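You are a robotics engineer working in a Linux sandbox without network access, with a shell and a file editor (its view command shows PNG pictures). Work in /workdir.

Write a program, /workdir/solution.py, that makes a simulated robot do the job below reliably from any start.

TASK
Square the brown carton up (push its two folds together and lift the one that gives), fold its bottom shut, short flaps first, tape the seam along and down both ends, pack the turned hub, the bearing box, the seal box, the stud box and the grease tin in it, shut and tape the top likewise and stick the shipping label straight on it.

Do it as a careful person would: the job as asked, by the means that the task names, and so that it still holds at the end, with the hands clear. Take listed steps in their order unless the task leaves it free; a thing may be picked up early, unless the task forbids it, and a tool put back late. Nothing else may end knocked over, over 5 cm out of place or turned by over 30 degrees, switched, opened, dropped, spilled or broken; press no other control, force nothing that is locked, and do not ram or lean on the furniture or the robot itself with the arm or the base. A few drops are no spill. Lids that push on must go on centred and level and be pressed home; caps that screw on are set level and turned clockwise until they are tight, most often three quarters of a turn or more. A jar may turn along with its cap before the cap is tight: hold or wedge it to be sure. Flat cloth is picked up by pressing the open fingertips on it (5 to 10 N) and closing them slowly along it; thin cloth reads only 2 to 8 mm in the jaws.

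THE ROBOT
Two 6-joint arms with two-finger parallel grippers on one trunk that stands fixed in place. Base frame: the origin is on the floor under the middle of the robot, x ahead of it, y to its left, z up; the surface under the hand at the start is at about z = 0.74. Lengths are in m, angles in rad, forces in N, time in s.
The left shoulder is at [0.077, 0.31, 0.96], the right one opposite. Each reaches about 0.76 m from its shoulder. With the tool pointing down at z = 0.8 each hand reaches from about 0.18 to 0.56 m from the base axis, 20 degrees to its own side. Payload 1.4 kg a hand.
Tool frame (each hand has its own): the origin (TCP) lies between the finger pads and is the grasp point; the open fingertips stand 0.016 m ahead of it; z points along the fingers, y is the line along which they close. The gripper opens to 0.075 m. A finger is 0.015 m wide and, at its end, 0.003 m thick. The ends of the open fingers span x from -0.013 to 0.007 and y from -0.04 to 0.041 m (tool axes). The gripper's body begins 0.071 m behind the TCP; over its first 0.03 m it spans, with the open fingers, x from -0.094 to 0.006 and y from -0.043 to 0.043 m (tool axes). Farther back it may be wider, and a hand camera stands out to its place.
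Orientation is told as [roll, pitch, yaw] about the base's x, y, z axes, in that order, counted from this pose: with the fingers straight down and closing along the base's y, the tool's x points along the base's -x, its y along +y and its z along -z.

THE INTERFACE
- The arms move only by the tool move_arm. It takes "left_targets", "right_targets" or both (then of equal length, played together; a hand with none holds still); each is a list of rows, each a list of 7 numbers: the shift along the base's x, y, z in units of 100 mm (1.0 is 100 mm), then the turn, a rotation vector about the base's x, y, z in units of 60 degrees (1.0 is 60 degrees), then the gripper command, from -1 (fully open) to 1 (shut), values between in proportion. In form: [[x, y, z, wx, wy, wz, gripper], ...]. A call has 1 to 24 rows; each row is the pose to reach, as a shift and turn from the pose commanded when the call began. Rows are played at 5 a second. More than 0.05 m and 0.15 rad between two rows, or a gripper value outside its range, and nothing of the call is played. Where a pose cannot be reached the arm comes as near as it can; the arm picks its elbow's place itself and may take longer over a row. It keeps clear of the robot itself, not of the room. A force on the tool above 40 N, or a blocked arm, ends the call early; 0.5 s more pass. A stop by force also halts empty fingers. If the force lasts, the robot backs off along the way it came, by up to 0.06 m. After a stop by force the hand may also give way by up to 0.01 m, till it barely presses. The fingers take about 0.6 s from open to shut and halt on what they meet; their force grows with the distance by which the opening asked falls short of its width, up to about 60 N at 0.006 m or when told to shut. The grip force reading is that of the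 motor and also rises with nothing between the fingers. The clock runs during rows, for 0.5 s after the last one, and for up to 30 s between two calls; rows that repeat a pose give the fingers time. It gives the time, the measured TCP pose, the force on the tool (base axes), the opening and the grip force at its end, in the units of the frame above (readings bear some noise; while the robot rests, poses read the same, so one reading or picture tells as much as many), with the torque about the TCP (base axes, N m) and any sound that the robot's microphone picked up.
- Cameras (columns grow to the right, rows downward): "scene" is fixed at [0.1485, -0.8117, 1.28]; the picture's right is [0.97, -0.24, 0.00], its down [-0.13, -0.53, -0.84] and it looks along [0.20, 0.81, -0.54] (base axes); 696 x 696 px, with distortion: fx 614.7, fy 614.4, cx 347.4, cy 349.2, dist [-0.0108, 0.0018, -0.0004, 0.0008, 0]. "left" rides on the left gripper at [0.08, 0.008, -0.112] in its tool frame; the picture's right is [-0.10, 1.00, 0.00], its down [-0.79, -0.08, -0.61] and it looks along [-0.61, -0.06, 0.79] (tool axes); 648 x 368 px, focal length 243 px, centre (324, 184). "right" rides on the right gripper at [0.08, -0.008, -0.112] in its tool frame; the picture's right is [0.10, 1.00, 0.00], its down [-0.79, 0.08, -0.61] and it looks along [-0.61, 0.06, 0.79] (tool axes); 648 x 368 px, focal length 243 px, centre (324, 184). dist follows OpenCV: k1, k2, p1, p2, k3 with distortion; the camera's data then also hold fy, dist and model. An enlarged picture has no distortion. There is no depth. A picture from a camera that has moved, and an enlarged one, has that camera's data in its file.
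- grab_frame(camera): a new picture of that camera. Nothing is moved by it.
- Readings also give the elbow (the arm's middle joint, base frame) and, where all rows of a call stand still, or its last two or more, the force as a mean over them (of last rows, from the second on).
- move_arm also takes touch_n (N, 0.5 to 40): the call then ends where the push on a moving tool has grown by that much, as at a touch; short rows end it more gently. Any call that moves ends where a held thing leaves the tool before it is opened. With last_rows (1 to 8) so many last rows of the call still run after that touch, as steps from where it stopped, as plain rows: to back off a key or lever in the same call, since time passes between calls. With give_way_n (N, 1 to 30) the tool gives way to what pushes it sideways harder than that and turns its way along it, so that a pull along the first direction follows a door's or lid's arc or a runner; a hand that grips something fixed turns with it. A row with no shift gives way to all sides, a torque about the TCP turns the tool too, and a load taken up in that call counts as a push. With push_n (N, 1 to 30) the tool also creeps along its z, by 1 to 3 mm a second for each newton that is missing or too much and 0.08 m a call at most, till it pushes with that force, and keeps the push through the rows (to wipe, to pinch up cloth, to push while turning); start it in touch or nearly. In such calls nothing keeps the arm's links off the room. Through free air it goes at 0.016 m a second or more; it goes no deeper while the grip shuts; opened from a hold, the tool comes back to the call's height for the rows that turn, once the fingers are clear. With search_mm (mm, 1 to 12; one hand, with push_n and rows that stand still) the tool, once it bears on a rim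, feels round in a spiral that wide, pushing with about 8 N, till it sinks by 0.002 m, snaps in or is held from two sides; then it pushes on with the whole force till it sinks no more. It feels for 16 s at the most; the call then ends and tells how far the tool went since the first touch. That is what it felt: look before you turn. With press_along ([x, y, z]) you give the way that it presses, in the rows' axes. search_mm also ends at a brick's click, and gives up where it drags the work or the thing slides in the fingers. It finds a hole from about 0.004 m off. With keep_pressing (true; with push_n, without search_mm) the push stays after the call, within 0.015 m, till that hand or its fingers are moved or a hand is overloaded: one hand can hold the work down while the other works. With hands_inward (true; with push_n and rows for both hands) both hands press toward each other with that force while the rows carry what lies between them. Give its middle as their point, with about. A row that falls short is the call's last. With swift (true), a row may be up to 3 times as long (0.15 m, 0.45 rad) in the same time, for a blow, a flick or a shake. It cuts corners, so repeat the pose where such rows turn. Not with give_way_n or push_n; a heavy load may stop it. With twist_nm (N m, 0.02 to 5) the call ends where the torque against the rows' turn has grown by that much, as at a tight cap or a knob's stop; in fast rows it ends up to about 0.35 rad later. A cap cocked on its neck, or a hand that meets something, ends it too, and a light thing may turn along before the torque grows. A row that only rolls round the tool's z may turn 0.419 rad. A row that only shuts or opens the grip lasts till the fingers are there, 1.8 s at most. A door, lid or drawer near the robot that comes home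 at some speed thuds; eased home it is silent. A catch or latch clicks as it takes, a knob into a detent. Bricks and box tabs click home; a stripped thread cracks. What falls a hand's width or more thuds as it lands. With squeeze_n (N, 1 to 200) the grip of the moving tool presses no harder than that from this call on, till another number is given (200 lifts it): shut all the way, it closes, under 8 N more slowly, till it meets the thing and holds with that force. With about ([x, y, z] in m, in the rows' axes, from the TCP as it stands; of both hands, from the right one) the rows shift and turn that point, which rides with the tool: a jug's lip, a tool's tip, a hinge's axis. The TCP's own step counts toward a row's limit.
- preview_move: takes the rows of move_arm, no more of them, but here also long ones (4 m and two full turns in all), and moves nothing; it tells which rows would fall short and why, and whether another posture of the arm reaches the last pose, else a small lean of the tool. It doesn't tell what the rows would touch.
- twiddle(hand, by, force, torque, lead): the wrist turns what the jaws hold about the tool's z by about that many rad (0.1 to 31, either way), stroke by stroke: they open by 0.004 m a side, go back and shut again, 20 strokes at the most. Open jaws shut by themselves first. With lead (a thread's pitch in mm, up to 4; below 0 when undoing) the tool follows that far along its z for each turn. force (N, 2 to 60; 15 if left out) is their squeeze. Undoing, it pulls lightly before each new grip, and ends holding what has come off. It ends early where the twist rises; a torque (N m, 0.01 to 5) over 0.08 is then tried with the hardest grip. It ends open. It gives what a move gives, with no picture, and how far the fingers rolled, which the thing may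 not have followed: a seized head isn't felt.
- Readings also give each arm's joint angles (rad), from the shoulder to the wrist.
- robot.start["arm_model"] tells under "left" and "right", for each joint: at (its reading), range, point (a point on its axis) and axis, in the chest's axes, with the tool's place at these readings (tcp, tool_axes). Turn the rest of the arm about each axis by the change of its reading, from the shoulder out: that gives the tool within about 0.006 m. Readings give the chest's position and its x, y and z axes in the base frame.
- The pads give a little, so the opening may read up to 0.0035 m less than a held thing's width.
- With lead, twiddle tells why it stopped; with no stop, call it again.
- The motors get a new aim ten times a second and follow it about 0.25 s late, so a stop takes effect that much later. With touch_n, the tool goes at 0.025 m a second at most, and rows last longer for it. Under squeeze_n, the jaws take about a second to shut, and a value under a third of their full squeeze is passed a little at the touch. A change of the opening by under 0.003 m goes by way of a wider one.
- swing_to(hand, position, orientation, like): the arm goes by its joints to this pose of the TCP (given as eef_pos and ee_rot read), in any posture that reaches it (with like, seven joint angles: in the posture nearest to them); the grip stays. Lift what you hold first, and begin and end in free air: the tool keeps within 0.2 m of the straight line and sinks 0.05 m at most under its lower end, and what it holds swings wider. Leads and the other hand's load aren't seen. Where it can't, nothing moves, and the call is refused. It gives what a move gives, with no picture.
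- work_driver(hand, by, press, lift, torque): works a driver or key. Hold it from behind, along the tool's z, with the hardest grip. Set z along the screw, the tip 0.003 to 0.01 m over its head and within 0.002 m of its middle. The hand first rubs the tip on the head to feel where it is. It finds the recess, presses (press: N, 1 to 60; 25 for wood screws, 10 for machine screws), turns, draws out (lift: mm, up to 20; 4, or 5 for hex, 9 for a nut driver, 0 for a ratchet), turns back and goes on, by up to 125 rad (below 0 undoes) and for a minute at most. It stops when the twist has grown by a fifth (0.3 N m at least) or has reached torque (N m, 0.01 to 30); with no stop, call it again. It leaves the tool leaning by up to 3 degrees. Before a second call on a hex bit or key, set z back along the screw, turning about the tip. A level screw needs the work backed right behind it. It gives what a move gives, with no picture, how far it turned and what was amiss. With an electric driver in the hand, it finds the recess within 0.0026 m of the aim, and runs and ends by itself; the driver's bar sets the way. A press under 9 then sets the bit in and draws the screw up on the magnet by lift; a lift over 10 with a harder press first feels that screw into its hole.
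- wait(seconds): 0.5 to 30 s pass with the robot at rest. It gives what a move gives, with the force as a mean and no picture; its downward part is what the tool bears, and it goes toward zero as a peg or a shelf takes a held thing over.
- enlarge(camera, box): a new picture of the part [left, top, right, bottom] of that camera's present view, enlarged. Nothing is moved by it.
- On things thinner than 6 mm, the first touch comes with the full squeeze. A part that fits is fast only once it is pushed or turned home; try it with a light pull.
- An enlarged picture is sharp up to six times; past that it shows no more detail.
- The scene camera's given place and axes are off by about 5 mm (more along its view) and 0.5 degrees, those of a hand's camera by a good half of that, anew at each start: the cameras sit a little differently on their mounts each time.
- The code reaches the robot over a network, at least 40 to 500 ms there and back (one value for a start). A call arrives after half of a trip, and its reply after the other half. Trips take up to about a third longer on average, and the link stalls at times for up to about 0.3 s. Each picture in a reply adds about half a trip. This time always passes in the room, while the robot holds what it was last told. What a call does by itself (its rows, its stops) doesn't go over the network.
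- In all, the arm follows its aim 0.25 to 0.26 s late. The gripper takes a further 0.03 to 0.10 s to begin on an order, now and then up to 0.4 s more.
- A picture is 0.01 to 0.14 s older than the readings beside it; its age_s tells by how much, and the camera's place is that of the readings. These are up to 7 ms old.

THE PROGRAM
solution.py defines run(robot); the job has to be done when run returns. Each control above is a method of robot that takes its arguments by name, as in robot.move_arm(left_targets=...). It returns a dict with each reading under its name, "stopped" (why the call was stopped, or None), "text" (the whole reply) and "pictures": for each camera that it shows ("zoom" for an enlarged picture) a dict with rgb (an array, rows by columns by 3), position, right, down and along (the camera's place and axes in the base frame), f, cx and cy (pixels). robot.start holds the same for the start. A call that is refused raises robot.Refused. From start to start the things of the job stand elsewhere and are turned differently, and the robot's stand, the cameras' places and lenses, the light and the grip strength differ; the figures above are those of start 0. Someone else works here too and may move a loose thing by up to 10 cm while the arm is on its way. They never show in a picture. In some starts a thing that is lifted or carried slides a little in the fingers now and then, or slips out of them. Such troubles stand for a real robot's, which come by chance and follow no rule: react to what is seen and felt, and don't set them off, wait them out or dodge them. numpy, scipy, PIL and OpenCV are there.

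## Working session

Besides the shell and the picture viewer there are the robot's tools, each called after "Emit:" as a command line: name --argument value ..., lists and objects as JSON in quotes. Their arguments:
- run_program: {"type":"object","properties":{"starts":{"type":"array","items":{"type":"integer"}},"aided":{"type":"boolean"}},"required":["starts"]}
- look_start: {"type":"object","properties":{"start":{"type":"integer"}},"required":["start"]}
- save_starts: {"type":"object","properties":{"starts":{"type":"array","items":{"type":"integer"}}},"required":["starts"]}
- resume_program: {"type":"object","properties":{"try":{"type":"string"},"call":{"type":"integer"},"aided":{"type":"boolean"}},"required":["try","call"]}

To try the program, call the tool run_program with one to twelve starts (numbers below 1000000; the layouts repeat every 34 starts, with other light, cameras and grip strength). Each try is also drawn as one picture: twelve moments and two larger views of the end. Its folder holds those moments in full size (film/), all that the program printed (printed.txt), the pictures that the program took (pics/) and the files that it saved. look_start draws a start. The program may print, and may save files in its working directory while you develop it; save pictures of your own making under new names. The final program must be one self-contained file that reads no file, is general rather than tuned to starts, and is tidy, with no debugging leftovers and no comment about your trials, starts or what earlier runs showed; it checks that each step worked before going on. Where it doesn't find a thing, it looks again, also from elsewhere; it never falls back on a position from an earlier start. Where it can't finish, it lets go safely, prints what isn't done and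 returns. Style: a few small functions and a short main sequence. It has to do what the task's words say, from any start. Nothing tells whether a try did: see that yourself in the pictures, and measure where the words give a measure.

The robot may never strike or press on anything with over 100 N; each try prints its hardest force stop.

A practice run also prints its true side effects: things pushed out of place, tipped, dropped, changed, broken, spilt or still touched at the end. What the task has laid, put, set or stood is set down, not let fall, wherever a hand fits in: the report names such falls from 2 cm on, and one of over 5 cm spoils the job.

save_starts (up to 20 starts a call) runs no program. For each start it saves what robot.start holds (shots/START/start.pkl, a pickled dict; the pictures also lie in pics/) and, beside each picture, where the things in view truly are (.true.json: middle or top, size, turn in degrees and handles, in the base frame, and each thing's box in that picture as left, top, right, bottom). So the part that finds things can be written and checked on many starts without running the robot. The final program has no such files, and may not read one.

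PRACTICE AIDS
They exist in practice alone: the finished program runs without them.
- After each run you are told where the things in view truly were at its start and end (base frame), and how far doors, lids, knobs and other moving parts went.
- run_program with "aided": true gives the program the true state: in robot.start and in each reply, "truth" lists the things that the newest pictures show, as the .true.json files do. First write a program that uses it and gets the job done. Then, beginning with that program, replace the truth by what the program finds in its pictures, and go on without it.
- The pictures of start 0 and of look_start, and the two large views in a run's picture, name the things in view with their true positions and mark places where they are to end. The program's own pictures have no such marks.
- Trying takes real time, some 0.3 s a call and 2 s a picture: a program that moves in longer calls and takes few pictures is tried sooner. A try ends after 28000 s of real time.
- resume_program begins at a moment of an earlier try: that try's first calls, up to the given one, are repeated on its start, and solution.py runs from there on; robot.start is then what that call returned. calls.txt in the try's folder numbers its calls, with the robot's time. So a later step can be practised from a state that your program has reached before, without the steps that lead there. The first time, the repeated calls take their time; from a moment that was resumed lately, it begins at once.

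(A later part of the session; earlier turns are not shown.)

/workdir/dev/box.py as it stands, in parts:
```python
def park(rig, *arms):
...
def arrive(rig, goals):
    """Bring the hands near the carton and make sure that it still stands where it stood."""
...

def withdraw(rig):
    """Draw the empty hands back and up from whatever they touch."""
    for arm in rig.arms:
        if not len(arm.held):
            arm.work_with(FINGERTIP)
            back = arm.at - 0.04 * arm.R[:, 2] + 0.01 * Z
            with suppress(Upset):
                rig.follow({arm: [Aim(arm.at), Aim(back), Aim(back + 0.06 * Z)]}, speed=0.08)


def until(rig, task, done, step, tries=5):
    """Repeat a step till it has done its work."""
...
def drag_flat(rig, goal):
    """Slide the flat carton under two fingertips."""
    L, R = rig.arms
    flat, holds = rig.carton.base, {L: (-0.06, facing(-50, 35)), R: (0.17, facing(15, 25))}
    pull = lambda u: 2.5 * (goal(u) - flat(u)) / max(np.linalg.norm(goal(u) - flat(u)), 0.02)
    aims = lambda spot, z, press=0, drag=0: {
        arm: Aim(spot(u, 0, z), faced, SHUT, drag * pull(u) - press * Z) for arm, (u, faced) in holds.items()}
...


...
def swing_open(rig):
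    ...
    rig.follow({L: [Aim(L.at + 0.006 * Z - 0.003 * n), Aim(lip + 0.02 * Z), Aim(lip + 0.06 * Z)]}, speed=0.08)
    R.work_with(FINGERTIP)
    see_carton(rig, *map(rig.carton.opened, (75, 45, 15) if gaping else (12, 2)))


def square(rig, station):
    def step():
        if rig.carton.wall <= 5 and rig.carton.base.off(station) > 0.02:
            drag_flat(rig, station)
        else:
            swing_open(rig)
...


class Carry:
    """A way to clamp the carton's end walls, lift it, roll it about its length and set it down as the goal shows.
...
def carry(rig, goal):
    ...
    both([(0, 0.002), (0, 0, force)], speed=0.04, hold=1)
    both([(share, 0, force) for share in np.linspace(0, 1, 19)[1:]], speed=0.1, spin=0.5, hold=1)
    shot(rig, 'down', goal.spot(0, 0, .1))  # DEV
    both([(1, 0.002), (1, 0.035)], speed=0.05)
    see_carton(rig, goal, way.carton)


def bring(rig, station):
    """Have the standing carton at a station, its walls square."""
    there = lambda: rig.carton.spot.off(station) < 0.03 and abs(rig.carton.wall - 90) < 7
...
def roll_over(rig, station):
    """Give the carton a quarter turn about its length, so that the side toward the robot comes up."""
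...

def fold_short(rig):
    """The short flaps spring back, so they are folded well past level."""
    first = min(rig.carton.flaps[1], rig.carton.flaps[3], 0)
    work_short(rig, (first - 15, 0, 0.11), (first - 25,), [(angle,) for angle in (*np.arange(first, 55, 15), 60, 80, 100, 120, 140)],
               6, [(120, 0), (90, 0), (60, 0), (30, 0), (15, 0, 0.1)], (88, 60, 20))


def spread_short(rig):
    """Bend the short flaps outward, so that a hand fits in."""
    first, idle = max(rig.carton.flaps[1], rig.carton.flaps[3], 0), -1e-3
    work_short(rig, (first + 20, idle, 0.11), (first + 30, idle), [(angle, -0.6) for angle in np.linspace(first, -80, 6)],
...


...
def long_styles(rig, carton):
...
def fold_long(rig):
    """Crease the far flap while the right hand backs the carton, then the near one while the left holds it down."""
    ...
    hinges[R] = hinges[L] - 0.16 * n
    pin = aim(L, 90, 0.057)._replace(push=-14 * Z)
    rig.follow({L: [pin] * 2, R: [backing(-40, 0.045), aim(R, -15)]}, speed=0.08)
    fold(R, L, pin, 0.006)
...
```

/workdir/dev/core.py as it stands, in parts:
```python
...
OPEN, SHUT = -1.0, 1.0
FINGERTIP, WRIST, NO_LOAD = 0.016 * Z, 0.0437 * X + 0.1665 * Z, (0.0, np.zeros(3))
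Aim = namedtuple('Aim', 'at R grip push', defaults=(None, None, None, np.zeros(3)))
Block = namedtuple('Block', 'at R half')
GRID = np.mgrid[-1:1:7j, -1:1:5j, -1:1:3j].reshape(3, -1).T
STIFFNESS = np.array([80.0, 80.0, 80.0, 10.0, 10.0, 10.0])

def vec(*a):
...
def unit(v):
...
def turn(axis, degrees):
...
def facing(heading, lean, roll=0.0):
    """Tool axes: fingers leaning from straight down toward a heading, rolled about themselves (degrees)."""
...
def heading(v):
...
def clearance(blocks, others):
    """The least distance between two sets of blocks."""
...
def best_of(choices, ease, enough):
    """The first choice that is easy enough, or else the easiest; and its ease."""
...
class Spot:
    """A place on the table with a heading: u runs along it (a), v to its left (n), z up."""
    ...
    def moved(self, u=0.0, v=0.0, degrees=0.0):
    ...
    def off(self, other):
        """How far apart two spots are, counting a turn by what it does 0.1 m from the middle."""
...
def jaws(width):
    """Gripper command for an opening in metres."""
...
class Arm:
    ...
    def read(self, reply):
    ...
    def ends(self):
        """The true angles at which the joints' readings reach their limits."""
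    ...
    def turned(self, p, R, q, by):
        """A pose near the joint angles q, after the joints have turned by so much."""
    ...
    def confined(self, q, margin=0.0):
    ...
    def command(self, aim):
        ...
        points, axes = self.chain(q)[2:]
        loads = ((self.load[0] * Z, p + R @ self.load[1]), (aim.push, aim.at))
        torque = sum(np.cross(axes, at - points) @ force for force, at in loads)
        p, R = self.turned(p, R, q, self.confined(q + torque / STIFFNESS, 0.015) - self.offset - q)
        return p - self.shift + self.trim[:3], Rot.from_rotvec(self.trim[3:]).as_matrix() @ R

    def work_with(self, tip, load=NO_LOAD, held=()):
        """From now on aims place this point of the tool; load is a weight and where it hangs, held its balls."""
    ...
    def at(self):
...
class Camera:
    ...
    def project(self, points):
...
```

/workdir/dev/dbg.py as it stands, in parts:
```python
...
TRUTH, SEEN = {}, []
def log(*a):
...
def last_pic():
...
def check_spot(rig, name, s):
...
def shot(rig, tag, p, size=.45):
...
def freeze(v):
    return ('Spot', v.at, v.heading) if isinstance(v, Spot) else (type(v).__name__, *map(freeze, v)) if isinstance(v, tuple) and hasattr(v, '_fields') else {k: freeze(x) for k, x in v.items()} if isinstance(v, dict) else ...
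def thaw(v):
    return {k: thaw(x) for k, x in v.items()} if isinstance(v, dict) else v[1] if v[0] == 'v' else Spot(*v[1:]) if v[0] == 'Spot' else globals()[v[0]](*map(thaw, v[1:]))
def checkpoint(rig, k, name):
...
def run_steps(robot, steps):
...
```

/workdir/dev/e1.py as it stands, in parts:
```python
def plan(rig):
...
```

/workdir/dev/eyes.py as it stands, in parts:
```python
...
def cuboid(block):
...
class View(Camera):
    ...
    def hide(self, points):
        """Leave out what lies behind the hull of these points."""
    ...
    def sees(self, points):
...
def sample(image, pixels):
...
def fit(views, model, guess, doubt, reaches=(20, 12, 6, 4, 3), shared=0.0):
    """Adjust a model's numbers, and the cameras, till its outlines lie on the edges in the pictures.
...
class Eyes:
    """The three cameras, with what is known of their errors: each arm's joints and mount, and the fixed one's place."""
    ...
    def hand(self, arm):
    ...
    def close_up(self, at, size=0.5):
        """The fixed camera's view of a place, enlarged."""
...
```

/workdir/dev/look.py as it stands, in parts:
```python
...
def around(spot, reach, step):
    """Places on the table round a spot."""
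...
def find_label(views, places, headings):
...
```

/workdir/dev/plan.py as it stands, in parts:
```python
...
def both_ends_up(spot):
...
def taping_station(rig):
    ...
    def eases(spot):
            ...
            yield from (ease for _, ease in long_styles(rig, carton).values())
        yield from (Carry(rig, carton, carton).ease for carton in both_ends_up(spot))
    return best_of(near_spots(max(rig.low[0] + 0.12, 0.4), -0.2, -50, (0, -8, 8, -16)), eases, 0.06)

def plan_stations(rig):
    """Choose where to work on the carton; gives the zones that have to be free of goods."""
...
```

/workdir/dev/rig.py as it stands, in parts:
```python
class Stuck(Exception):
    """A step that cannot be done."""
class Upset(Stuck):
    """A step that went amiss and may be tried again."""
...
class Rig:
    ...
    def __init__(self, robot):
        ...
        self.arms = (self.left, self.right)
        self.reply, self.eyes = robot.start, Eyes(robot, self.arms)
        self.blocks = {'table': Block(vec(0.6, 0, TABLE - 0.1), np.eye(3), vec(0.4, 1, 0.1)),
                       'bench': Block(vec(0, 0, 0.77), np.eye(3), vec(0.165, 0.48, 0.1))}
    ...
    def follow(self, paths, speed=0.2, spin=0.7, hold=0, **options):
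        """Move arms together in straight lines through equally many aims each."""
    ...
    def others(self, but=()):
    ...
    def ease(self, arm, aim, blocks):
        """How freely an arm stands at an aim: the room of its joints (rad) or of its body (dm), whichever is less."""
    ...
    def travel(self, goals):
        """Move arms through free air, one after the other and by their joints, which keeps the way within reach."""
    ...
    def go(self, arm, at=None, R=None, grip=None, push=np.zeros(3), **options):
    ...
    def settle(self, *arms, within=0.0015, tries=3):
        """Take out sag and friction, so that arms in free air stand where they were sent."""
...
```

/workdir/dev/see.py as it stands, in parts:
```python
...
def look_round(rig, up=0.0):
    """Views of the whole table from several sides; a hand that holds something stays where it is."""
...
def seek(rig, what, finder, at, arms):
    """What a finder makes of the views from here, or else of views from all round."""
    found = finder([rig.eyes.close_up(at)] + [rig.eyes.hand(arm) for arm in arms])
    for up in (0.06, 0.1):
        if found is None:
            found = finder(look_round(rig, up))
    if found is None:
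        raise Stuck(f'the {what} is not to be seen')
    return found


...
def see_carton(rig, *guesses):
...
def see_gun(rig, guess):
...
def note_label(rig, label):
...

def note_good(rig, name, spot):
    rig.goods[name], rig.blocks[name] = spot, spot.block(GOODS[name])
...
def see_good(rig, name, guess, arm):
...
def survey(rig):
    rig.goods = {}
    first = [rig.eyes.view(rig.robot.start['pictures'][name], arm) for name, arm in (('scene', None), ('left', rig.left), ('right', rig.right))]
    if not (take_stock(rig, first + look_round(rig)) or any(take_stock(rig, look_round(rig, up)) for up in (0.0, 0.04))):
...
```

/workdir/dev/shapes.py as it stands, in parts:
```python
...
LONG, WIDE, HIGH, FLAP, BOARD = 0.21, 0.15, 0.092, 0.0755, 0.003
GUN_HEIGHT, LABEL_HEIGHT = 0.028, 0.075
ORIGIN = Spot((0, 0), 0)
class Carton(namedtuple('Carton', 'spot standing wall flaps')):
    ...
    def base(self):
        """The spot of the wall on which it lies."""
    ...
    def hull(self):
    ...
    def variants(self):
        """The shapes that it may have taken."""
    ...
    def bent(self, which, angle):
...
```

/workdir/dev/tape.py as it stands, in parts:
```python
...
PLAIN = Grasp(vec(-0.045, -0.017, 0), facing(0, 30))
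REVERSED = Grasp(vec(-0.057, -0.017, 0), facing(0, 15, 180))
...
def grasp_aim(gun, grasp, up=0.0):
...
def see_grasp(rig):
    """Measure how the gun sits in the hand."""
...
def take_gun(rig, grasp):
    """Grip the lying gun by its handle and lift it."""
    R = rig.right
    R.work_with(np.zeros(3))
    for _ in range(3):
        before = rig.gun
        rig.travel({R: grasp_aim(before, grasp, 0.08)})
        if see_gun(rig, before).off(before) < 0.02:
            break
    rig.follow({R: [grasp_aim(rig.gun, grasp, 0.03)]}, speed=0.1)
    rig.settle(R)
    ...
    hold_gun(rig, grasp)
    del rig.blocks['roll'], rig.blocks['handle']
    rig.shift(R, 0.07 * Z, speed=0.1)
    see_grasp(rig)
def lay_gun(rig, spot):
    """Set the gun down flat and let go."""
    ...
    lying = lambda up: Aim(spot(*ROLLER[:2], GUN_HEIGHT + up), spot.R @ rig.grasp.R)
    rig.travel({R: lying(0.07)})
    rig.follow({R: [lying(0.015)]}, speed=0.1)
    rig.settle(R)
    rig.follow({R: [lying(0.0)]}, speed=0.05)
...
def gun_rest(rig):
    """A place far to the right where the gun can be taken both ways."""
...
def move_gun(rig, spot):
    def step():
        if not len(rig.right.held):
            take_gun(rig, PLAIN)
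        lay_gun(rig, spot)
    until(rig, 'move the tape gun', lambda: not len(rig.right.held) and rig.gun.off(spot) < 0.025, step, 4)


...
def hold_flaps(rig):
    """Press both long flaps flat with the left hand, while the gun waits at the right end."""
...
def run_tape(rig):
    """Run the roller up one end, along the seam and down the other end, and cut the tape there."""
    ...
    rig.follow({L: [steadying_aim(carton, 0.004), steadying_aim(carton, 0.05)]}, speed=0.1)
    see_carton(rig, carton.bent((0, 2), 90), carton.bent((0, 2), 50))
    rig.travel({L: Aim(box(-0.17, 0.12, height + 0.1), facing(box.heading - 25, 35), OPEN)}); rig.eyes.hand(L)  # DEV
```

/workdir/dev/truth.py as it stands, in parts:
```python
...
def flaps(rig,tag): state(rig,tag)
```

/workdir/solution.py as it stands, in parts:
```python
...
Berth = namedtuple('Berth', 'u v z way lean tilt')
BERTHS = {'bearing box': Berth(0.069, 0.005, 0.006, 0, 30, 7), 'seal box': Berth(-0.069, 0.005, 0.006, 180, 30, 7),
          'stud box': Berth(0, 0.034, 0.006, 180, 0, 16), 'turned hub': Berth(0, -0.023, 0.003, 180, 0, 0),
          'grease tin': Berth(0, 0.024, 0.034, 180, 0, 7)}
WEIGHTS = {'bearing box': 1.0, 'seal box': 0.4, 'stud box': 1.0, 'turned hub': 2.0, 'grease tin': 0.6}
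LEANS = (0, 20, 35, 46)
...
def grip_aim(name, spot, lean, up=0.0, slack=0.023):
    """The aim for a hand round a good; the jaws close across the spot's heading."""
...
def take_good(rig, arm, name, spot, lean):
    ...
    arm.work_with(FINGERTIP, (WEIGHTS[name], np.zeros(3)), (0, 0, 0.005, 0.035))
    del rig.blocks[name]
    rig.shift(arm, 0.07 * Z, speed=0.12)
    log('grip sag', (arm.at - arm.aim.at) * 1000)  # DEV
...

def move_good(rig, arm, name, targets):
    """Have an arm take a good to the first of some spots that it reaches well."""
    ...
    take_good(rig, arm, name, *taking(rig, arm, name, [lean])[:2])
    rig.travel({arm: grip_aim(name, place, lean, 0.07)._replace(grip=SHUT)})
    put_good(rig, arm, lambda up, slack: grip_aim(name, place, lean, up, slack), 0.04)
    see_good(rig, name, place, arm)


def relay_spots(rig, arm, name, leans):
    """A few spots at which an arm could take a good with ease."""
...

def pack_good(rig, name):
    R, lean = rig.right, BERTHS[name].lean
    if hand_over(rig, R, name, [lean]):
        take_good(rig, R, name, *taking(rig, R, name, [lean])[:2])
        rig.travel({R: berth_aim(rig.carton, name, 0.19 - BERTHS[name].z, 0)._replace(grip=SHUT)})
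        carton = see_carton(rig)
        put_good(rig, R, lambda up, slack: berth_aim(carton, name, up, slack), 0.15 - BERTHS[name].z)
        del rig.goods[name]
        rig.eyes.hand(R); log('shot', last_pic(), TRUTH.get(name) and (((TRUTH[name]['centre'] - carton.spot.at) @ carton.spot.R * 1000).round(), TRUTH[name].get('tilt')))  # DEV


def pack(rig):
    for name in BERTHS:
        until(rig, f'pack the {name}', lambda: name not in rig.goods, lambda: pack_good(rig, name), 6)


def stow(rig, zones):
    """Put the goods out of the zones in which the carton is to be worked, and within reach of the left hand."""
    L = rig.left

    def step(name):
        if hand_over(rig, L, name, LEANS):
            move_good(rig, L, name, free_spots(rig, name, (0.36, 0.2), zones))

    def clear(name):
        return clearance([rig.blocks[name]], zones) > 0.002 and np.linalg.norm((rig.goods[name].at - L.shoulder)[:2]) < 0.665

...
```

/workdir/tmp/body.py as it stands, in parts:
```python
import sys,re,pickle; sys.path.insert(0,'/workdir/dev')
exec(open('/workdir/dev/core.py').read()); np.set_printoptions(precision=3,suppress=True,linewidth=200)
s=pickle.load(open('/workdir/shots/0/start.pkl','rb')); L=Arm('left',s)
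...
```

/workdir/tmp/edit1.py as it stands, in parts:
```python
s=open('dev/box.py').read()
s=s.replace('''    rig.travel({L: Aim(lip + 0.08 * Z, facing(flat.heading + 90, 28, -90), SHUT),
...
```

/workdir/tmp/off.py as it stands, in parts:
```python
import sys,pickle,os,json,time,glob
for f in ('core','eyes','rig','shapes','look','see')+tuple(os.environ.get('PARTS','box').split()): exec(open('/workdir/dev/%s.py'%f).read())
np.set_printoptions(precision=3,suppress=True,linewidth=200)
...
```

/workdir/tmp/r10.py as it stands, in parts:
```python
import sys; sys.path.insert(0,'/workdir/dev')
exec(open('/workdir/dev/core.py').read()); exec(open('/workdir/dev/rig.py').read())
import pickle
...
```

View /workdir/tmp/a.png

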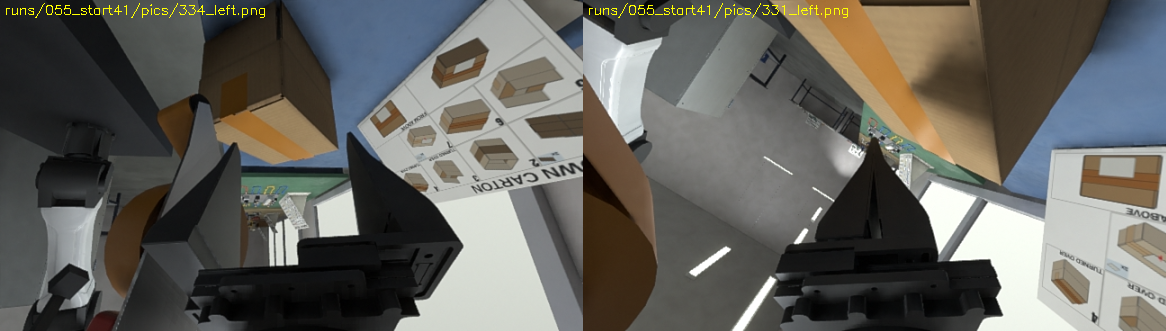

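```bash
cd /workdir && mkdir -p old/dev_1845 && cp dev/*.py old/dev_1845/ && cat > dev/label.py <<'E'


LABEL_BERTH = 0.039


def pinch_aim(label, z, style, back=0.0, width=0.0):
    """The aim for jaws over and under the label's near end."""
    faced = facing(label.heading + style[0], *style[1:])
    return Aim(label(-0.035, 0, z) - back * unit(faced[:, 2] * (1, 1, 0)), faced, jaws(width))


def label_style(rig, carton):
    """How the left hand can both take the label and lay it on the carton, and how easy that is."""
    L, berth = rig.left, carton.spot.moved(0, LABEL_BERTH)
    near, shut = rig.others(('label', 'feeder', 'carton')), carton.bent(range(4), 90).hull()

    def eases(style):
        yield from (rig.ease(L, pinch_aim(rig.label, LABEL_HEIGHT + up, style, back, 0.03), near + [shut]) for up, back in ((0, 0), (0, 0.035), (0.07, 0.03)))
        yield from (rig.ease(L, pinch_aim(berth, carton.rim + 0.006, style, back), near) for back in (0, 0.04))
    return best_of([(off, lean, roll) for off in (0, -15, 15, -30) for lean in (75, 68, 82) for roll in (-90, 90)], eases, 0.1)


def take_label(rig):
    """Pinch the end that juts out and peel the label off its feeder."""
    L, before = rig.left, rig.label
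    park(rig, rig.right)
    rig.travel({L: Aim(before(-0.06, 0, 0.17), facing(heading(before.at - L.shoulder), 35), OPEN)})
    label = see_label(rig, before)
    rig.pinch, ease = label_style(rig, rig.carton)
    log('note pinch', rig.pinch, ease)  # DEV
    aim = lambda up, *how: pinch_aim(label, LABEL_HEIGHT + up, rig.pinch, *how)
    rig.travel({L: aim(0.015, 0.035, 0.03)})
    for back in (0.028, 0):
        rig.follow({L: [aim(0, back, 0.03)]}, speed=0.05)
        rig.settle(L)
    rig.go(L, grip=SHUT, hold=3)
    L.work_with(FINGERTIP, NO_LOAD, [(0, 0, z, 0.035) for z in (0.04, 0.08)])
    rig.follow({L: [aim(0.07, 0.035)]}, speed=0.04)


def lay_label(rig):
    """Lay the label on the far long flap, pin it with the right hand and draw the left one out from under it."""
    L, R = rig.arms
    aim = lambda up, *how: pinch_aim(berth, top + up, rig.pinch, *how)
    top, berth = rig.carton.rim + 0.003, rig.carton.spot.moved(0, LABEL_BERTH)
    watch = Aim(berth(0.07, 0, top + 0.11), facing(berth.heading + 150, 15), SHUT)
    goal = berth = arrive(rig, {L: aim(0.07), R: watch}).spot.moved(0, LABEL_BERTH)
    rig.follow({L: [aim(0.052)]}, speed=0.1)
    rig.settle(L)
    seen = see_held_label(rig, berth, top + 0.052)
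    berth = Spot(goal.at - (seen(-0.035) - berth(-0.035)), 2 * goal.heading - seen.heading)
    for up in (0.045, 0.025, 0.012, 0.004):
        rig.follow({L: [aim(up)]}, speed=0.04)
        rig.settle(L, within=0.002, tries=1)
    rig.follow({R: [Aim(goal(0.025, 0, top + 0.02))]}, speed=0.1)
    rig.settle(R, within=0.002)
    rig.follow({R: [Aim(goal(0.025, 0, top), push=-7 * Z)]}, speed=0.04, hold=2)
    L.work_with(FINGERTIP)
    rig.follow({L: [aim(0.007, 0, 0.008)]}, hold=2)
    rig.follow({L: [aim(0.007, 0.045, 0.008)]}, speed=0.03)
    rig.follow({L: [aim(0.06, 0.07, 0.008)], R: [Aim(goal(0.025, 0, top + 0.02))]}, speed=0.1)
    park(rig, L)


def smooth_label(rig, label):
    """Stroke the label down from its middle to both ends, along its middle and along its edges."""
    R, top = rig.right, rig.carton.rim + 0.003
    for width in (0.0, 0.04):
        for way in (-1, 1):
            aim = lambda u, up, press=0: Aim(label(u * way, 0, top + up), facing(label.heading + 180, 10), jaws(width), -press * Z)
            rig.follow({R: [aim(0, 0.015)]}, speed=0.1)
            rig.settle(R, within=0.003)
            rig.follow({R: [aim(0, 0, 8), aim(0.02, 0, 8), aim(0.05, 0, 8), aim(0.05, 0.015)]}, speed=0.04)
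    rig.go(R, label(0.07, 0, top + 0.11))


def stick_label(rig):
    def step():
        if not len(rig.left.held):
            bring(rig, rig.taping)
            take_label(rig)
        lay_label(rig)
        rig.stuck_on = True
    rig.stuck_on = False
    until(rig, 'lay the label on the carton', lambda: rig.stuck_on, step, 4)
    rig.go(rig.right, rig.carton.spot(0.07, LABEL_BERTH, rig.carton.rim + 0.11))
    smooth_label(rig, see_laid_label(rig))
    askew = see_laid_label(rig).heading - rig.carton.spot.heading
    if abs(askew) > 8:
        raise Stuck(f'the label is {abs(askew):.0f} degrees askew')
E
cat > dev/main.py <<'E'


def make_room(rig):
    """Put the tape gun and the goods out of the way of the work."""
    rig.gun_rest = gun_rest(rig)
    move_gun(rig, rig.gun_rest)
    stow(rig, plan_stations(rig))


def turn_upright(rig):
    for _ in range(2):
        roll_over(rig, rig.folding)


def put_gun_back(rig):
    park(rig, rig.left)
    move_gun(rig, rig.gun_home)


def let_go(rig):
    """Set down what the hands hold and take them away from the work."""
    with suppress(Stuck, rig.robot.Refused):
        withdraw(rig)
        if rig.grasp:
            lay_gun(rig, rig.gun_rest)
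        for arm in rig.arms:
            if len(arm.held):
                set_down(rig, arm)
    with suppress(Stuck, rig.robot.Refused):
        park(rig, *rig.arms)


STEPS = (('find the things', survey),
         ('make room', make_room),
         ('square the carton up', square),
         ('stand it bottom up', lambda rig: roll_over(rig, rig.folding)),
         ('fold the short bottom flaps', fold_shorts),
         ('fold the long bottom flaps', fold_longs),
         ('tape the bottom', tape),
         ('turn the carton upright', turn_upright),
         ('pack the goods', pack),
         ('fold the short top flaps', fold_shorts),
         ('fold the long top flaps', fold_longs),
         ('tape the top', tape),
         ('stick the label on', stick_label),
         ('put the tape gun back', put_gun_back))
E
cat > dev/dev_run.py <<'E'


NAMES = 'survey room square stand short long tape flip pack short2 long2 tape2 label home park'.split()
def run(robot):
    run_steps(robot, list(zip(NAMES, [step for _, step in STEPS] + [let_go])))
E
python3 - <<'E'
def sub(p,*pairs):
    s=open(p).read()
    for a,b in pairs:
        assert s.count(a)==1,(p,a,s.count(a))
        s=s.replace(a,b)
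    open(p,'w').write(s)
open('/workdir/tmp/sub.py','w').write('''def sub(p,*pairs):
    s=open(p).read()
    for a,b in pairs:
        assert s.count(a)==1,(p,a,s.count(a))
        s=s.replace(a,b)
    open(p,'w').write(s)
def cut(p,a,b,new):
    s=open(p).read(); i=s.index(a); j=s.index(b,i) if b else len(s); open(p,'w').write(s[:i]+new+s[j:])
''')
exec(open('/workdir/tmp/sub.py').read())
sub('dev/core.py',("""        loads = ((self.load[0] * Z, p + R @ self.load[1]), (aim.push, aim.at))
        torque = sum(np.cross(axes, at - points) @ force for force, at in loads)
        p, R = self.turned(p, R, q, self.confined(q + torque / STIFFNESS, 0.015) - self.offset - q)
""","""        loads = ((self.load[0] * Z, p + R @ self.load[1]), (aim.push, aim.at))
        give = sum(np.cross(axes, at - points) @ force for force, at in loads) / STIFFNESS
        give = give / max(np.linalg.norm(give @ np.cross(axes, p - points)) / MOST_GIVE, 1)
        p, R = self.turned(p, R, q, self.confined(q + give, 0.015) - self.offset - q)
"""),("STIFFNESS = np.array([80.0, 80.0, 80.0, 10.0, 10.0, 10.0])","STIFFNESS, MOST_GIVE = np.array([80.0, 80.0, 80.0, 10.0, 10.0, 10.0]), 0.098"))
sub('dev/rig.py',("        self.reply, self.eyes = robot.start, Eyes(robot, self.arms)\n","        self.reply, self.eyes, self.goods, self.grasp = robot.start, Eyes(robot, self.arms), {}, None\n"))
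sub('dev/see.py',("    rig.goods = {}\n",""),
("""    found = finder([rig.eyes.close_up(at)] + [rig.eyes.hand(arm) for arm in arms])
    for up in (0.06, 0.1):
        if found is None:
            found = finder(look_round(rig, up))
    if found is None:
        raise Stuck(f'the {what} is not to be seen')
    return found
""","""    for up in (None, 0.06, 0.1):
        views = look_round(rig, up) if up else [rig.eyes.close_up(at)] + [rig.eyes.hand(arm) for arm in arms]
        for view in views * (what != 'carton'):
            view.hide(cuboid(rig.blocks['carton']))
        found = finder(views)
        if found is not None:
            return found
    raise Stuck(f'the {what} is not to be seen')
"""),
("def note_good(",'''def see_label(rig, guess):
    finder = lambda views: find_label(views, around(guess, 0.12, 0.012), guess.heading + np.arange(-30, 31, 15))
    return note_label(rig, seek(rig, 'label', finder, guess.at, [rig.left]))


def label_views(rig, at):
    held, rig.left.held = rig.left.held, rig.left.held[:0]
    views = [rig.eyes.close_up(at, 0.3), rig.eyes.hand(rig.right)]
    rig.left.held = held
    return views


def see_held_label(rig, guess, z):
    """Where the label hangs over the table, as the left hand holds its near end at a height."""
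    label, quality = fit_label(label_views(rig, guess(0, 0, z)), guess, z, 26, 8)
    log('note held label q%.2f' % quality, ((label.at - guess.at) @ guess.R * 1000).round(), round(label.heading - guess.heading, 1)); check_spot(rig, 'shipping label', label.moved(degrees=-90))  # DEV
    if quality < 0.25:
        rig.left.work_with(FINGERTIP)
        raise Upset('the label is not in the hand')
    return label


def see_laid_label(rig):
    guess, z = see_carton(rig).spot.moved(0, LABEL_BERTH), rig.carton.rim + 0.002
    label, quality = fit_label(label_views(rig, guess(0, 0, z)), guess, z, 0, 1)
    log('note laid label q%.2f' % quality, ((label.at - guess.at) @ guess.R * 1000).round(), round(label.heading - guess.heading, 1), TRUTH.get('shipping label'), TRUTH.get('brown carton', {}).get('yaw'))  # DEV
    if quality < 0.3:
        raise Stuck('the label is not to be seen on the carton')
    return label


def note_good('''))
open('dev/look.py','a').write('''

def fit_label(views, guess, z, droop, doubt):
    """The spot of a loose label whose near end is at a height, and the share of its outline that the views show."""
    def sheet(x):
        spot = Spot(x, x[2])
        R = spot.R @ turn(Y, x[4])
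        return [(cuboid(Block(spot(-0.035, 0, x[3]) + 0.035 * R[:, 0], R, vec(0.05, 0.032, 0.0003))), 'white')]
    found = fit(views, sheet, vec(*guess.at[:2], guess.heading, z, droop), vec(0.008, 0.008, 8, 0.003, doubt), (28, 18, 10, 6, 4, 3))
    return Spot(found.numbers, found.numbers[2]), found.quality


def taped_share(views, points, normal, across):
    """The share of these points of the carton at which a strip is redder than the card to both sides of it."""
    best = np.zeros(len(points))
    for view in views:
        band = lambda offsets: points[:, None] + np.outer(offsets, across)
        red = lambda offsets: sample(view.tint[..., 0], view.project(band(offsets))).mean(axis=1)
        seen = view.sees(band((-0.04, 0, 0.04))).min(axis=1) * (unit(view.at - points[0]) @ normal > 0.15)
        best = np.maximum(best, seen * np.min([red(side * vec(0.005, 0.01)) - red(side * vec(0.04, 0.05)) for side in (1, -1)], axis=0))
    log('note tape', (100 * best).round().astype(int))  # DEV
    return np.mean(best > 0.03)
''')
sub('dev/label.py',("\n\nLABEL_BERTH = 0.039\n",""))
sub('dev/shapes.py',("GUN_HEIGHT, LABEL_HEIGHT = 0.028, 0.075","GUN_HEIGHT, LABEL_HEIGHT, LABEL_BERTH = 0.028, 0.075, 0.039"))
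sub('dev/box.py',("""    \"\"\"Draw the empty hands back and up from whatever they touch.\"\"\"
    for arm in rig.arms:
        if not len(arm.held):
            arm.work_with(FINGERTIP)
            back = arm.at - 0.04 * arm.R[:, 2] + 0.01 * Z
            with suppress(Upset):
                rig.follow({arm: [Aim(arm.at), Aim(back), Aim(back + 0.06 * Z)]}, speed=0.08)
""","""    \"\"\"Draw the hands back and up from whatever they touch; a hand that has lost its load counts as empty.\"\"\"
    for arm in rig.arms:
        if not len(arm.held) or arm.load[0] and arm.width < 0.008:
            arm.work_with(FINGERTIP)
            rig.grasp = rig.grasp if arm is rig.left else None
        back = arm.at + 0.01 * Z - 0.04 * arm.R[:, 2] * (not len(arm.held))
        with suppress(Upset):
            rig.follow({arm: [Aim(arm.at), Aim(back), Aim(back + 0.06 * Z)]}, speed=0.08)
"""),
("""            withdraw(rig)
            see_carton(rig)
""","""            withdraw(rig)
            see_carton(rig, rig.carton, *rig.carton.variants())
"""),
("""def square(rig, station):
    def step():
        if rig.carton.wall <= 5 and rig.carton.base.off(station) > 0.02:
            drag_flat(rig, station)
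""","""def square(rig):
    def step():
        if rig.carton.wall <= 5 and rig.carton.base.off(rig.opening) > 0.02:
            drag_flat(rig, rig.opening)
"""),
("""    both([(share, 0, force) for share in np.linspace(0, 1, 19)[1:]], speed=0.1, spin=0.5, hold=1)
    shot(rig, 'down', goal.spot(0, 0, .1))  # DEV
    both([(1, 0.002), (1, 0.035)], speed=0.05)
""","""    try:
        both([(share, 0, force) for share in np.linspace(0, 1, 19)[1:]], speed=0.1, spin=0.5, hold=1)
        shot(rig, 'down', goal.spot(0, 0, .1))  # DEV
        both([(1, 0.002), (1, 0.035)], speed=0.05)
    except Upset as trouble:
        log('note carry', trouble)  # DEV
        withdraw(rig)
"""),
("""def fold_short(rig):
    \"\"\"The short flaps spring back, so they are folded well past level.\"\"\"
""","""def fold_short(rig):
    \"\"\"The short flaps spring back, so they are folded well past level.\"\"\"
    bring(rig, rig.folding)
"""),
("""    first, idle = max(rig.carton.flaps[1]""","""    bring(rig, rig.folding)
    first, idle = max(rig.carton.flaps[1]"""),
("""    L, R = rig.arms
    styles, box = long_styles(rig, rig.carton), rig.carton.spot
""","""    L, R = rig.arms
    bring(rig, rig.taping)
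    styles, box = long_styles(rig, rig.carton), rig.carton.spot
"""),
("_replace(push=-14 * Z)\n    rig.follow({L: [pin] * 2","_replace(push=-(14 if rig.goods else 10) * Z)\n    rig.follow({L: [pin] * 2"))
open('dev/box.py','a').write('''

def fold_shorts(rig):
    until(rig, 'fold the short flaps', lambda: min(rig.carton.flaps[[1, 3]]) > 79, lambda: fold_short(rig), 4)


def fold_longs(rig):
    until(rig, 'fold the long flaps', lambda: min(rig.carton.flaps[[0, 2]]) > 32, lambda: fold_long(rig), 4)
''')
sub('dev/tape.py',("""    for _ in range(3):
        before = rig.gun
        rig.travel({R: grasp_aim(before, grasp, 0.08)})
        if see_gun(rig, before).off(before) < 0.02:
            break
""","""    before = rig.gun
    rig.travel({R: grasp_aim(before, grasp, 0.08)})
    if see_gun(rig, before).off(before) > 0.02:
        raise Upset('the tape gun has been moved')
"""),
("    del rig.blocks['roll'], rig.blocks['handle']\n","    rig.blocks = {name: block for name, block in rig.blocks.items() if name not in ('roll', 'handle')}\n"),
("""    rig.travel({R: lying(0.07)})
""","""    rig.travel({R: lying(0.07)})
    see_grasp(rig)
"""),
("""    R.work_with(np.zeros(3))
    rig.go(R, speed=0.05, spin=0.2)
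""","""    R.work_with(np.zeros(3))
    rig.grasp = None
    rig.go(R, speed=0.05, spin=0.2)
"""),
("""        if not len(rig.right.held):
            take_gun(rig, PLAIN)
        lay_gun(rig, spot)
    until(rig, 'move the tape gun', lambda: not len(rig.right.held) and rig.gun.off(spot) < 0.025, step, 4)
""","""        if not rig.grasp:
            take_gun(rig, PLAIN)
        lay_gun(rig, spot)
    until(rig, 'move the tape gun', lambda: not rig.grasp and rig.gun.off(spot) < 0.025, step)
"""),
("""    see_carton(rig, carton.bent((0, 2), 90), carton.bent((0, 2), 50))
    rig.travel({L: Aim(box(-0.17, 0.12, height + 0.1), facing(box.heading - 25, 35), OPEN)}); rig.eyes.hand(L)  # DEV
""",'''    see_carton(rig, carton.bent((0, 2), 90), carton.bent((0, 2), 50))


def is_taped(rig):
    """Whether the long flaps stay down and the tape is seen along the seam and down both ends."""
    L, box, top = rig.left, rig.carton.spot, rig.carton.rim + 0.002
    if rig.grasp or min(rig.carton.flaps[[0, 2]]) < 80:
        return False
    rig.travel({L: Aim(box(-0.15, 0.07, top + 0.09), facing(box.heading - 20, 30), OPEN)})
    box = see_carton(rig).spot
    views = [rig.eyes.close_up(box(0, 0, top), 0.35), rig.eyes.hand(L)]
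    stretches = [([box(u, 0, top) for u in np.linspace(-0.09, 0.09, 10)], Z)]
    stretches += [([box(end * (LONG + BOARD) / 2, 0, top - z) for z in (0.016, 0.026, 0.036)], end * box.a) for end in (1, -1)]
    return min([taped_share(views, np.array(points), normal, box.n) for points, normal in stretches]) > 0.85


def tape(rig):
    def step():
        park(rig, rig.left)
        move_gun(rig, rig.gun_rest)
        bring(rig, rig.taping)
        park(rig, rig.left)
        take_gun(rig, REVERSED)
        hold_flaps(rig)
        run_tape(rig)
        park(rig, rig.left)
        move_gun(rig, rig.gun_rest)
    until(rig, 'tape the seam', lambda: is_taped(rig), step, 4)
'''))
sub('dev/plan.py',("            R.work_with(FINGERTIP)\n","            R.work_with(FINGERTIP)\n            rig.grasp = None\n"),
("        yield from (Carry(rig, carton, carton).ease for carton in both_ends_up(spot))\n","        yield label_style(rig, both_ends_up(spot)[1])[1]\n        yield from (Carry(rig, carton, carton).ease for carton in both_ends_up(spot))\n"))
cut('dev/goods.py',"BERTHS = ","WEIGHTS","""BERTHS = {'turned hub': Berth(0, -0.025, 0.003, 180, 0, 0), 'bearing box': Berth(0.07, 0.006, 0.006, 0, 30, 7),
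          'seal box': Berth(-0.068, 0.006, 0.006, 180, 30, 7), 'stud box': Berth(0, 0.037, 0.005, 180, 0, 16),
          'grease tin': Berth(0.002, 0.027, 0.034, 180, 0, 7)}
""")
sub('dev/goods.py',("WEIGHTS = {'bearing box': 1.0, 'seal box': 0.4, 'stud box': 1.0, 'turned hub': 2.0, 'grease tin': 0.6}","WEIGHTS = {'turned hub': 1.8, 'bearing box': 1.2, 'seal box': 0.7, 'stud box': 1.2, 'grease tin': 0.7}"))
cut('dev/goods.py',"def pack_good(","def stow(",'''def pack_good(rig, name):
    R, lean = rig.right, BERTHS[name].lean
    if not len(R.held):
        if len(rig.left.held):
            set_down(rig, rig.left)
        until(rig, 'spread the short flaps', lambda: max(rig.carton.flaps[[1, 3]]) < -22, lambda: spread_short(rig), 3)
        bring(rig, rig.folding)
        if not hand_over(rig, R, name, [lean]):
            return
        take_good(rig, R, name, *taking(rig, R, name, [lean])[:2])
    rig.travel({R: berth_aim(rig.carton, name, 0.19 - BERTHS[name].z, 0)._replace(grip=SHUT)})
    carton = see_carton(rig)
    put_good(rig, R, lambda up, slack: berth_aim(carton, name, up, slack), 0.15 - BERTHS[name].z)
    del rig.goods[name]
    rig.eyes.hand(R); log('shot', last_pic(), TRUTH.get(name) and (((TRUTH[name]['centre'] - carton.spot.at) @ carton.spot.R * 1000).round(), TRUTH[name].get('tilt')))  # DEV


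def pack(rig):
    for name in BERTHS:
        until(rig, f'pack the {name}', lambda: name not in rig.goods, lambda: pack_good(rig, name), 6)


''')
sub('dev/goods.py',("""    del rig.blocks[name]
""","""    rig.carried = name, spot, lean
    del rig.blocks[name]
"""),
("def move_good(",'''def set_down(rig, arm, place=None):
    """Set the held good down on a place, or else where it was taken."""
    name, taken, lean = rig.carried
    place = place or taken
    rig.travel({arm: grip_aim(name, place, lean, 0.07)._replace(grip=SHUT)})
    put_good(rig, arm, lambda up, slack: grip_aim(name, place, lean, up, slack), 0.04)
    see_good(rig, name, place, arm)


def move_good('''),
("""    rig.travel({arm: grip_aim(name, place, lean, 0.07)._replace(grip=SHUT)})
    put_good(rig, arm, lambda up, slack: grip_aim(name, place, lean, up, slack), 0.04)
    see_good(rig, name, place, arm)


def relay""","""    set_down(rig, arm, place)


def relay"""),
("""        if hand_over(rig, L, name, LEANS):
""","""        for arm in rig.arms:
            if len(arm.held):
                set_down(rig, arm)
        if hand_over(rig, L, name, LEANS):
"""),
("        return clearance([rig.blocks[name]], zones)","        return name in rig.blocks and clearance([rig.blocks[name]], zones)"))
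E
cat > mk.sh <<'E'
#!/bin/bash
# usage: mk.sh [main part]  (dev build; default dev_run.py)
cd /workdir/dev; cat core.py eyes.py rig.py shapes.py look.py see.py dbg.py box.py tape.py goods.py label.py plan.py main.py ${1:-dev_run.py} > ../solution.py; python3 -m py_compile ../solution.py && python3 -m pyflakes ../solution.py 2>/dev/null | grep undefined; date
E
./mk.sh; cat tmp/p2.py
```

```text
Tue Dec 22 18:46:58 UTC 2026
import os; os.environ['PARTS']='box tape goods plan'
exec(open('tmp/off.py').read())
import multiprocessing as mp
def one(i):
    global log
    out=[]; log=lambda *a: out.append(' '.join(map(str,a)))
    rig=layout(i); t=time.time()
    rig.rest=gun_rest(rig); note_gun(rig,rig.rest); out.clear()
    zones=plan_stations(rig)
    pickle.dump(([(s.at,s.heading) for s in (rig.rest,rig.opening,rig.folding,rig.taping)],[tuple(z) for z in zones]),open('tmp/plan_%d.pkl'%i,'wb'))
    return '%d edge %.2f %s %.0fs'%(i,rig.low[0],' '.join(out),time.time()-t)
if __name__=='__main__':
    ids=list(map(int,sys.argv[1:])) or range(34)
    with mp.Pool(2) as p:
        for r in p.imap(one,ids): print(r,flush=True)
```

```bash
cd /workdir && python3 - <<'E'
exec(open('/workdir/tmp/sub.py').read())
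sub('dev/dbg.py',("if isinstance(v, dict) else ('v', v)","if isinstance(v, dict) else ('T', *map(freeze, v)) if isinstance(v, tuple) else ('v', v)"),
("else Spot(*v[1:]) if v[0] == 'Spot' else","else Spot(*v[1:]) if v[0] == 'Spot' else tuple(map(thaw, v[1:])) if v[0] == 'T' else"))
sub('tmp/off.py',("os.environ.get('PARTS','box')","os.environ.get('PARTS','box tape goods label plan')"))
sub('tmp/p2.py',("import os; os.environ['PARTS']='box tape goods plan'\n",""))
E
time python3 tmp/p2.py
```

```text
0 edge 0.22 plan 0.41,-0.17,-90 e0.05 | 0.41,-0.17,-85 e0.06 | 0.38,-0.08,-58 e0.04 | 3s
1 edge 0.22 plan 0.45,-0.23,-90 e0.07 | 0.41,-0.17,-85 e0.06 | 0.44,-0.16,-50 e0.06 | 2s
2 edge 0.37 plan 0.52,-0.17,-100 e-0.05 | 0.50,-0.17,-75 e0.06 | 0.49,-0.12,-42 e0.04 | 4s
3 edge 0.27 plan 0.43,-0.17,-90 e0.07 | 0.41,-0.17,-75 e0.06 | 0.44,-0.20,-42 e0.06 | 1s
4 edge 0.27 plan 0.43,-0.17,-90 e-0.05 | 0.41,-0.17,-75 e0.06 | 0.44,-0.20,-42 e0.06 | 3s
5 edge 0.32 plan 0.51,-0.25,-120 e0.05 | 0.45,-0.17,-85 e0.06 | 0.44,-0.16,-50 e0.06 | 4s
6 edge 0.32 plan 0.49,-0.29,-120 e-0.02 | 0.45,-0.17,-75 e0.06 | 0.46,-0.18,-42 e0.06 | 3s
7 edge 0.27 plan 0.43,-0.17,-90 e0.07 | 0.41,-0.17,-75 e0.06 | 0.44,-0.20,-42 e0.06 | 1s
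8 edge 0.32 plan 0.49,-0.29,-120 e0.00 | 0.45,-0.17,-85 e0.06 | 0.44,-0.16,-50 e0.06 | 3s
9 edge 0.22 plan 0.41,-0.29,-120 e0.05 | 0.41,-0.17,-85 e0.06 | 0.44,-0.16,-50 e0.06 | 4s
10 edge 0.27 plan 0.43,-0.17,-90 e0.07 | 0.41,-0.17,-85 e0.06 | 0.44,-0.16,-50 e0.06 | 1s
11 edge 0.27 plan 0.43,-0.17,-90 e0.07 | 0.41,-0.17,-75 e0.06 | 0.44,-0.20,-42 e0.06 | 1s
12 edge 0.27 plan 0.41,-0.17,-80 e0.07 | 0.41,-0.17,-75 e0.06 | 0.44,-0.20,-42 e0.06 | 2s
13 edge 0.22 plan 0.43,-0.17,-90 e0.07 | 0.41,-0.17,-85 e0.06 | 0.44,-0.16,-50 e0.06 | 1s
14 edge 0.22 plan 0.43,-0.17,-90 e0.07 | 0.41,-0.17,-85 e0.06 | 0.44,-0.16,-50 e0.06 | 1s
15 edge 0.32 plan 0.47,-0.19,-90 e0.07 | 0.45,-0.17,-85 e0.06 | 0.44,-0.16,-50 e0.06 | 1s
16 edge 0.22 plan 0.43,-0.17,-90 e0.07 | 0.41,-0.17,-85 e0.06 | 0.44,-0.16,-50 e0.06 | 1s
17 edge 0.32 plan 0.47,-0.19,-90 e0.07 | 0.45,-0.17,-85 e0.06 | 0.44,-0.16,-50 e0.06 | 1s
18 edge 0.27 plan 0.43,-0.17,-80 e0.07 | 0.41,-0.17,-75 e0.06 | 0.44,-0.20,-42 e0.06 | 2s
19 edge 0.22 plan 0.43,-0.21,-90 e0.07 | 0.39,-0.17,-85 e0.06 | 0.44,-0.16,-50 e0.06 | 2s
20 edge 0.32 plan 0.49,-0.29,-120 e-0.03 | 0.45,-0.17,-85 e0.06 | 0.44,-0.16,-50 e0.06 | 3s
21 edge 0.22 plan 0.41,-0.31,-120 e0.05 | 0.37,-0.25,-75 e0.06 | 0.42,-0.18,-50 e0.06 | 20s
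22 edge 0.32 plan 0.45,-0.31,-110 e-0.04 | 0.45,-0.17,-85 e0.06 | 0.44,-0.16,-50 e0.06 | 1s
23 edge 0.27 plan 0.41,-0.17,-80 e0.07 | 0.41,-0.17,-75 e0.06 | 0.44,-0.20,-42 e0.06 | 2s
24 edge 0.32 plan 0.47,-0.17,-90 e-0.05 | 0.45,-0.17,-85 e0.06 | 0.44,-0.16,-50 e0.06 | 2s
25 edge 0.32 plan 0.47,-0.17,-90 e0.07 | 0.45,-0.17,-85 e0.06 | 0.44,-0.16,-50 e0.06 | 1s
26 edge 0.27 plan 0.43,-0.17,-90 e0.07 | 0.41,-0.17,-75 e0.06 | 0.44,-0.20,-42 e0.06 | 2s
27 edge 0.27 plan 0.43,-0.17,-80 e0.07 | 0.41,-0.17,-75 e0.06 | 0.44,-0.20,-42 e0.06 | 2s
28 edge 0.32 plan 0.47,-0.19,-100 e0.07 | 0.45,-0.17,-85 e0.06 | 0.44,-0.16,-50 e0.06 | 1s
29 edge 0.32 plan 0.47,-0.17,-90 e0.07 | 0.45,-0.17,-85 e0.06 | 0.44,-0.16,-50 e0.06 | 1s
30 edge 0.32 plan 0.47,-0.17,-90 e0.07 | 0.45,-0.17,-85 e0.06 | 0.44,-0.16,-50 e0.06 | 1s
31 edge 0.27 plan 0.43,-0.17,-90 e0.07 | 0.41,-0.17,-75 e0.06 | 0.44,-0.20,-42 e0.06 | 1s
32 edge 0.27 plan 0.45,-0.31,-120 e0.07 | 0.41,-0.17,-75 e0.06 | 0.44,-0.20,-42 e0.06 | 3s
33 edge 0.27 plan 0.43,-0.17,-90 e0.07 | 0.41,-0.17,-75 e0.06 | 0.44,-0.20,-42 e0.06 | 1s
real	0m41.643s
user	1m22.027s
sys	0m0.192s
```

```bash
cd /workdir; ./mk.sh
```

```text
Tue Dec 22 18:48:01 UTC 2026
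```

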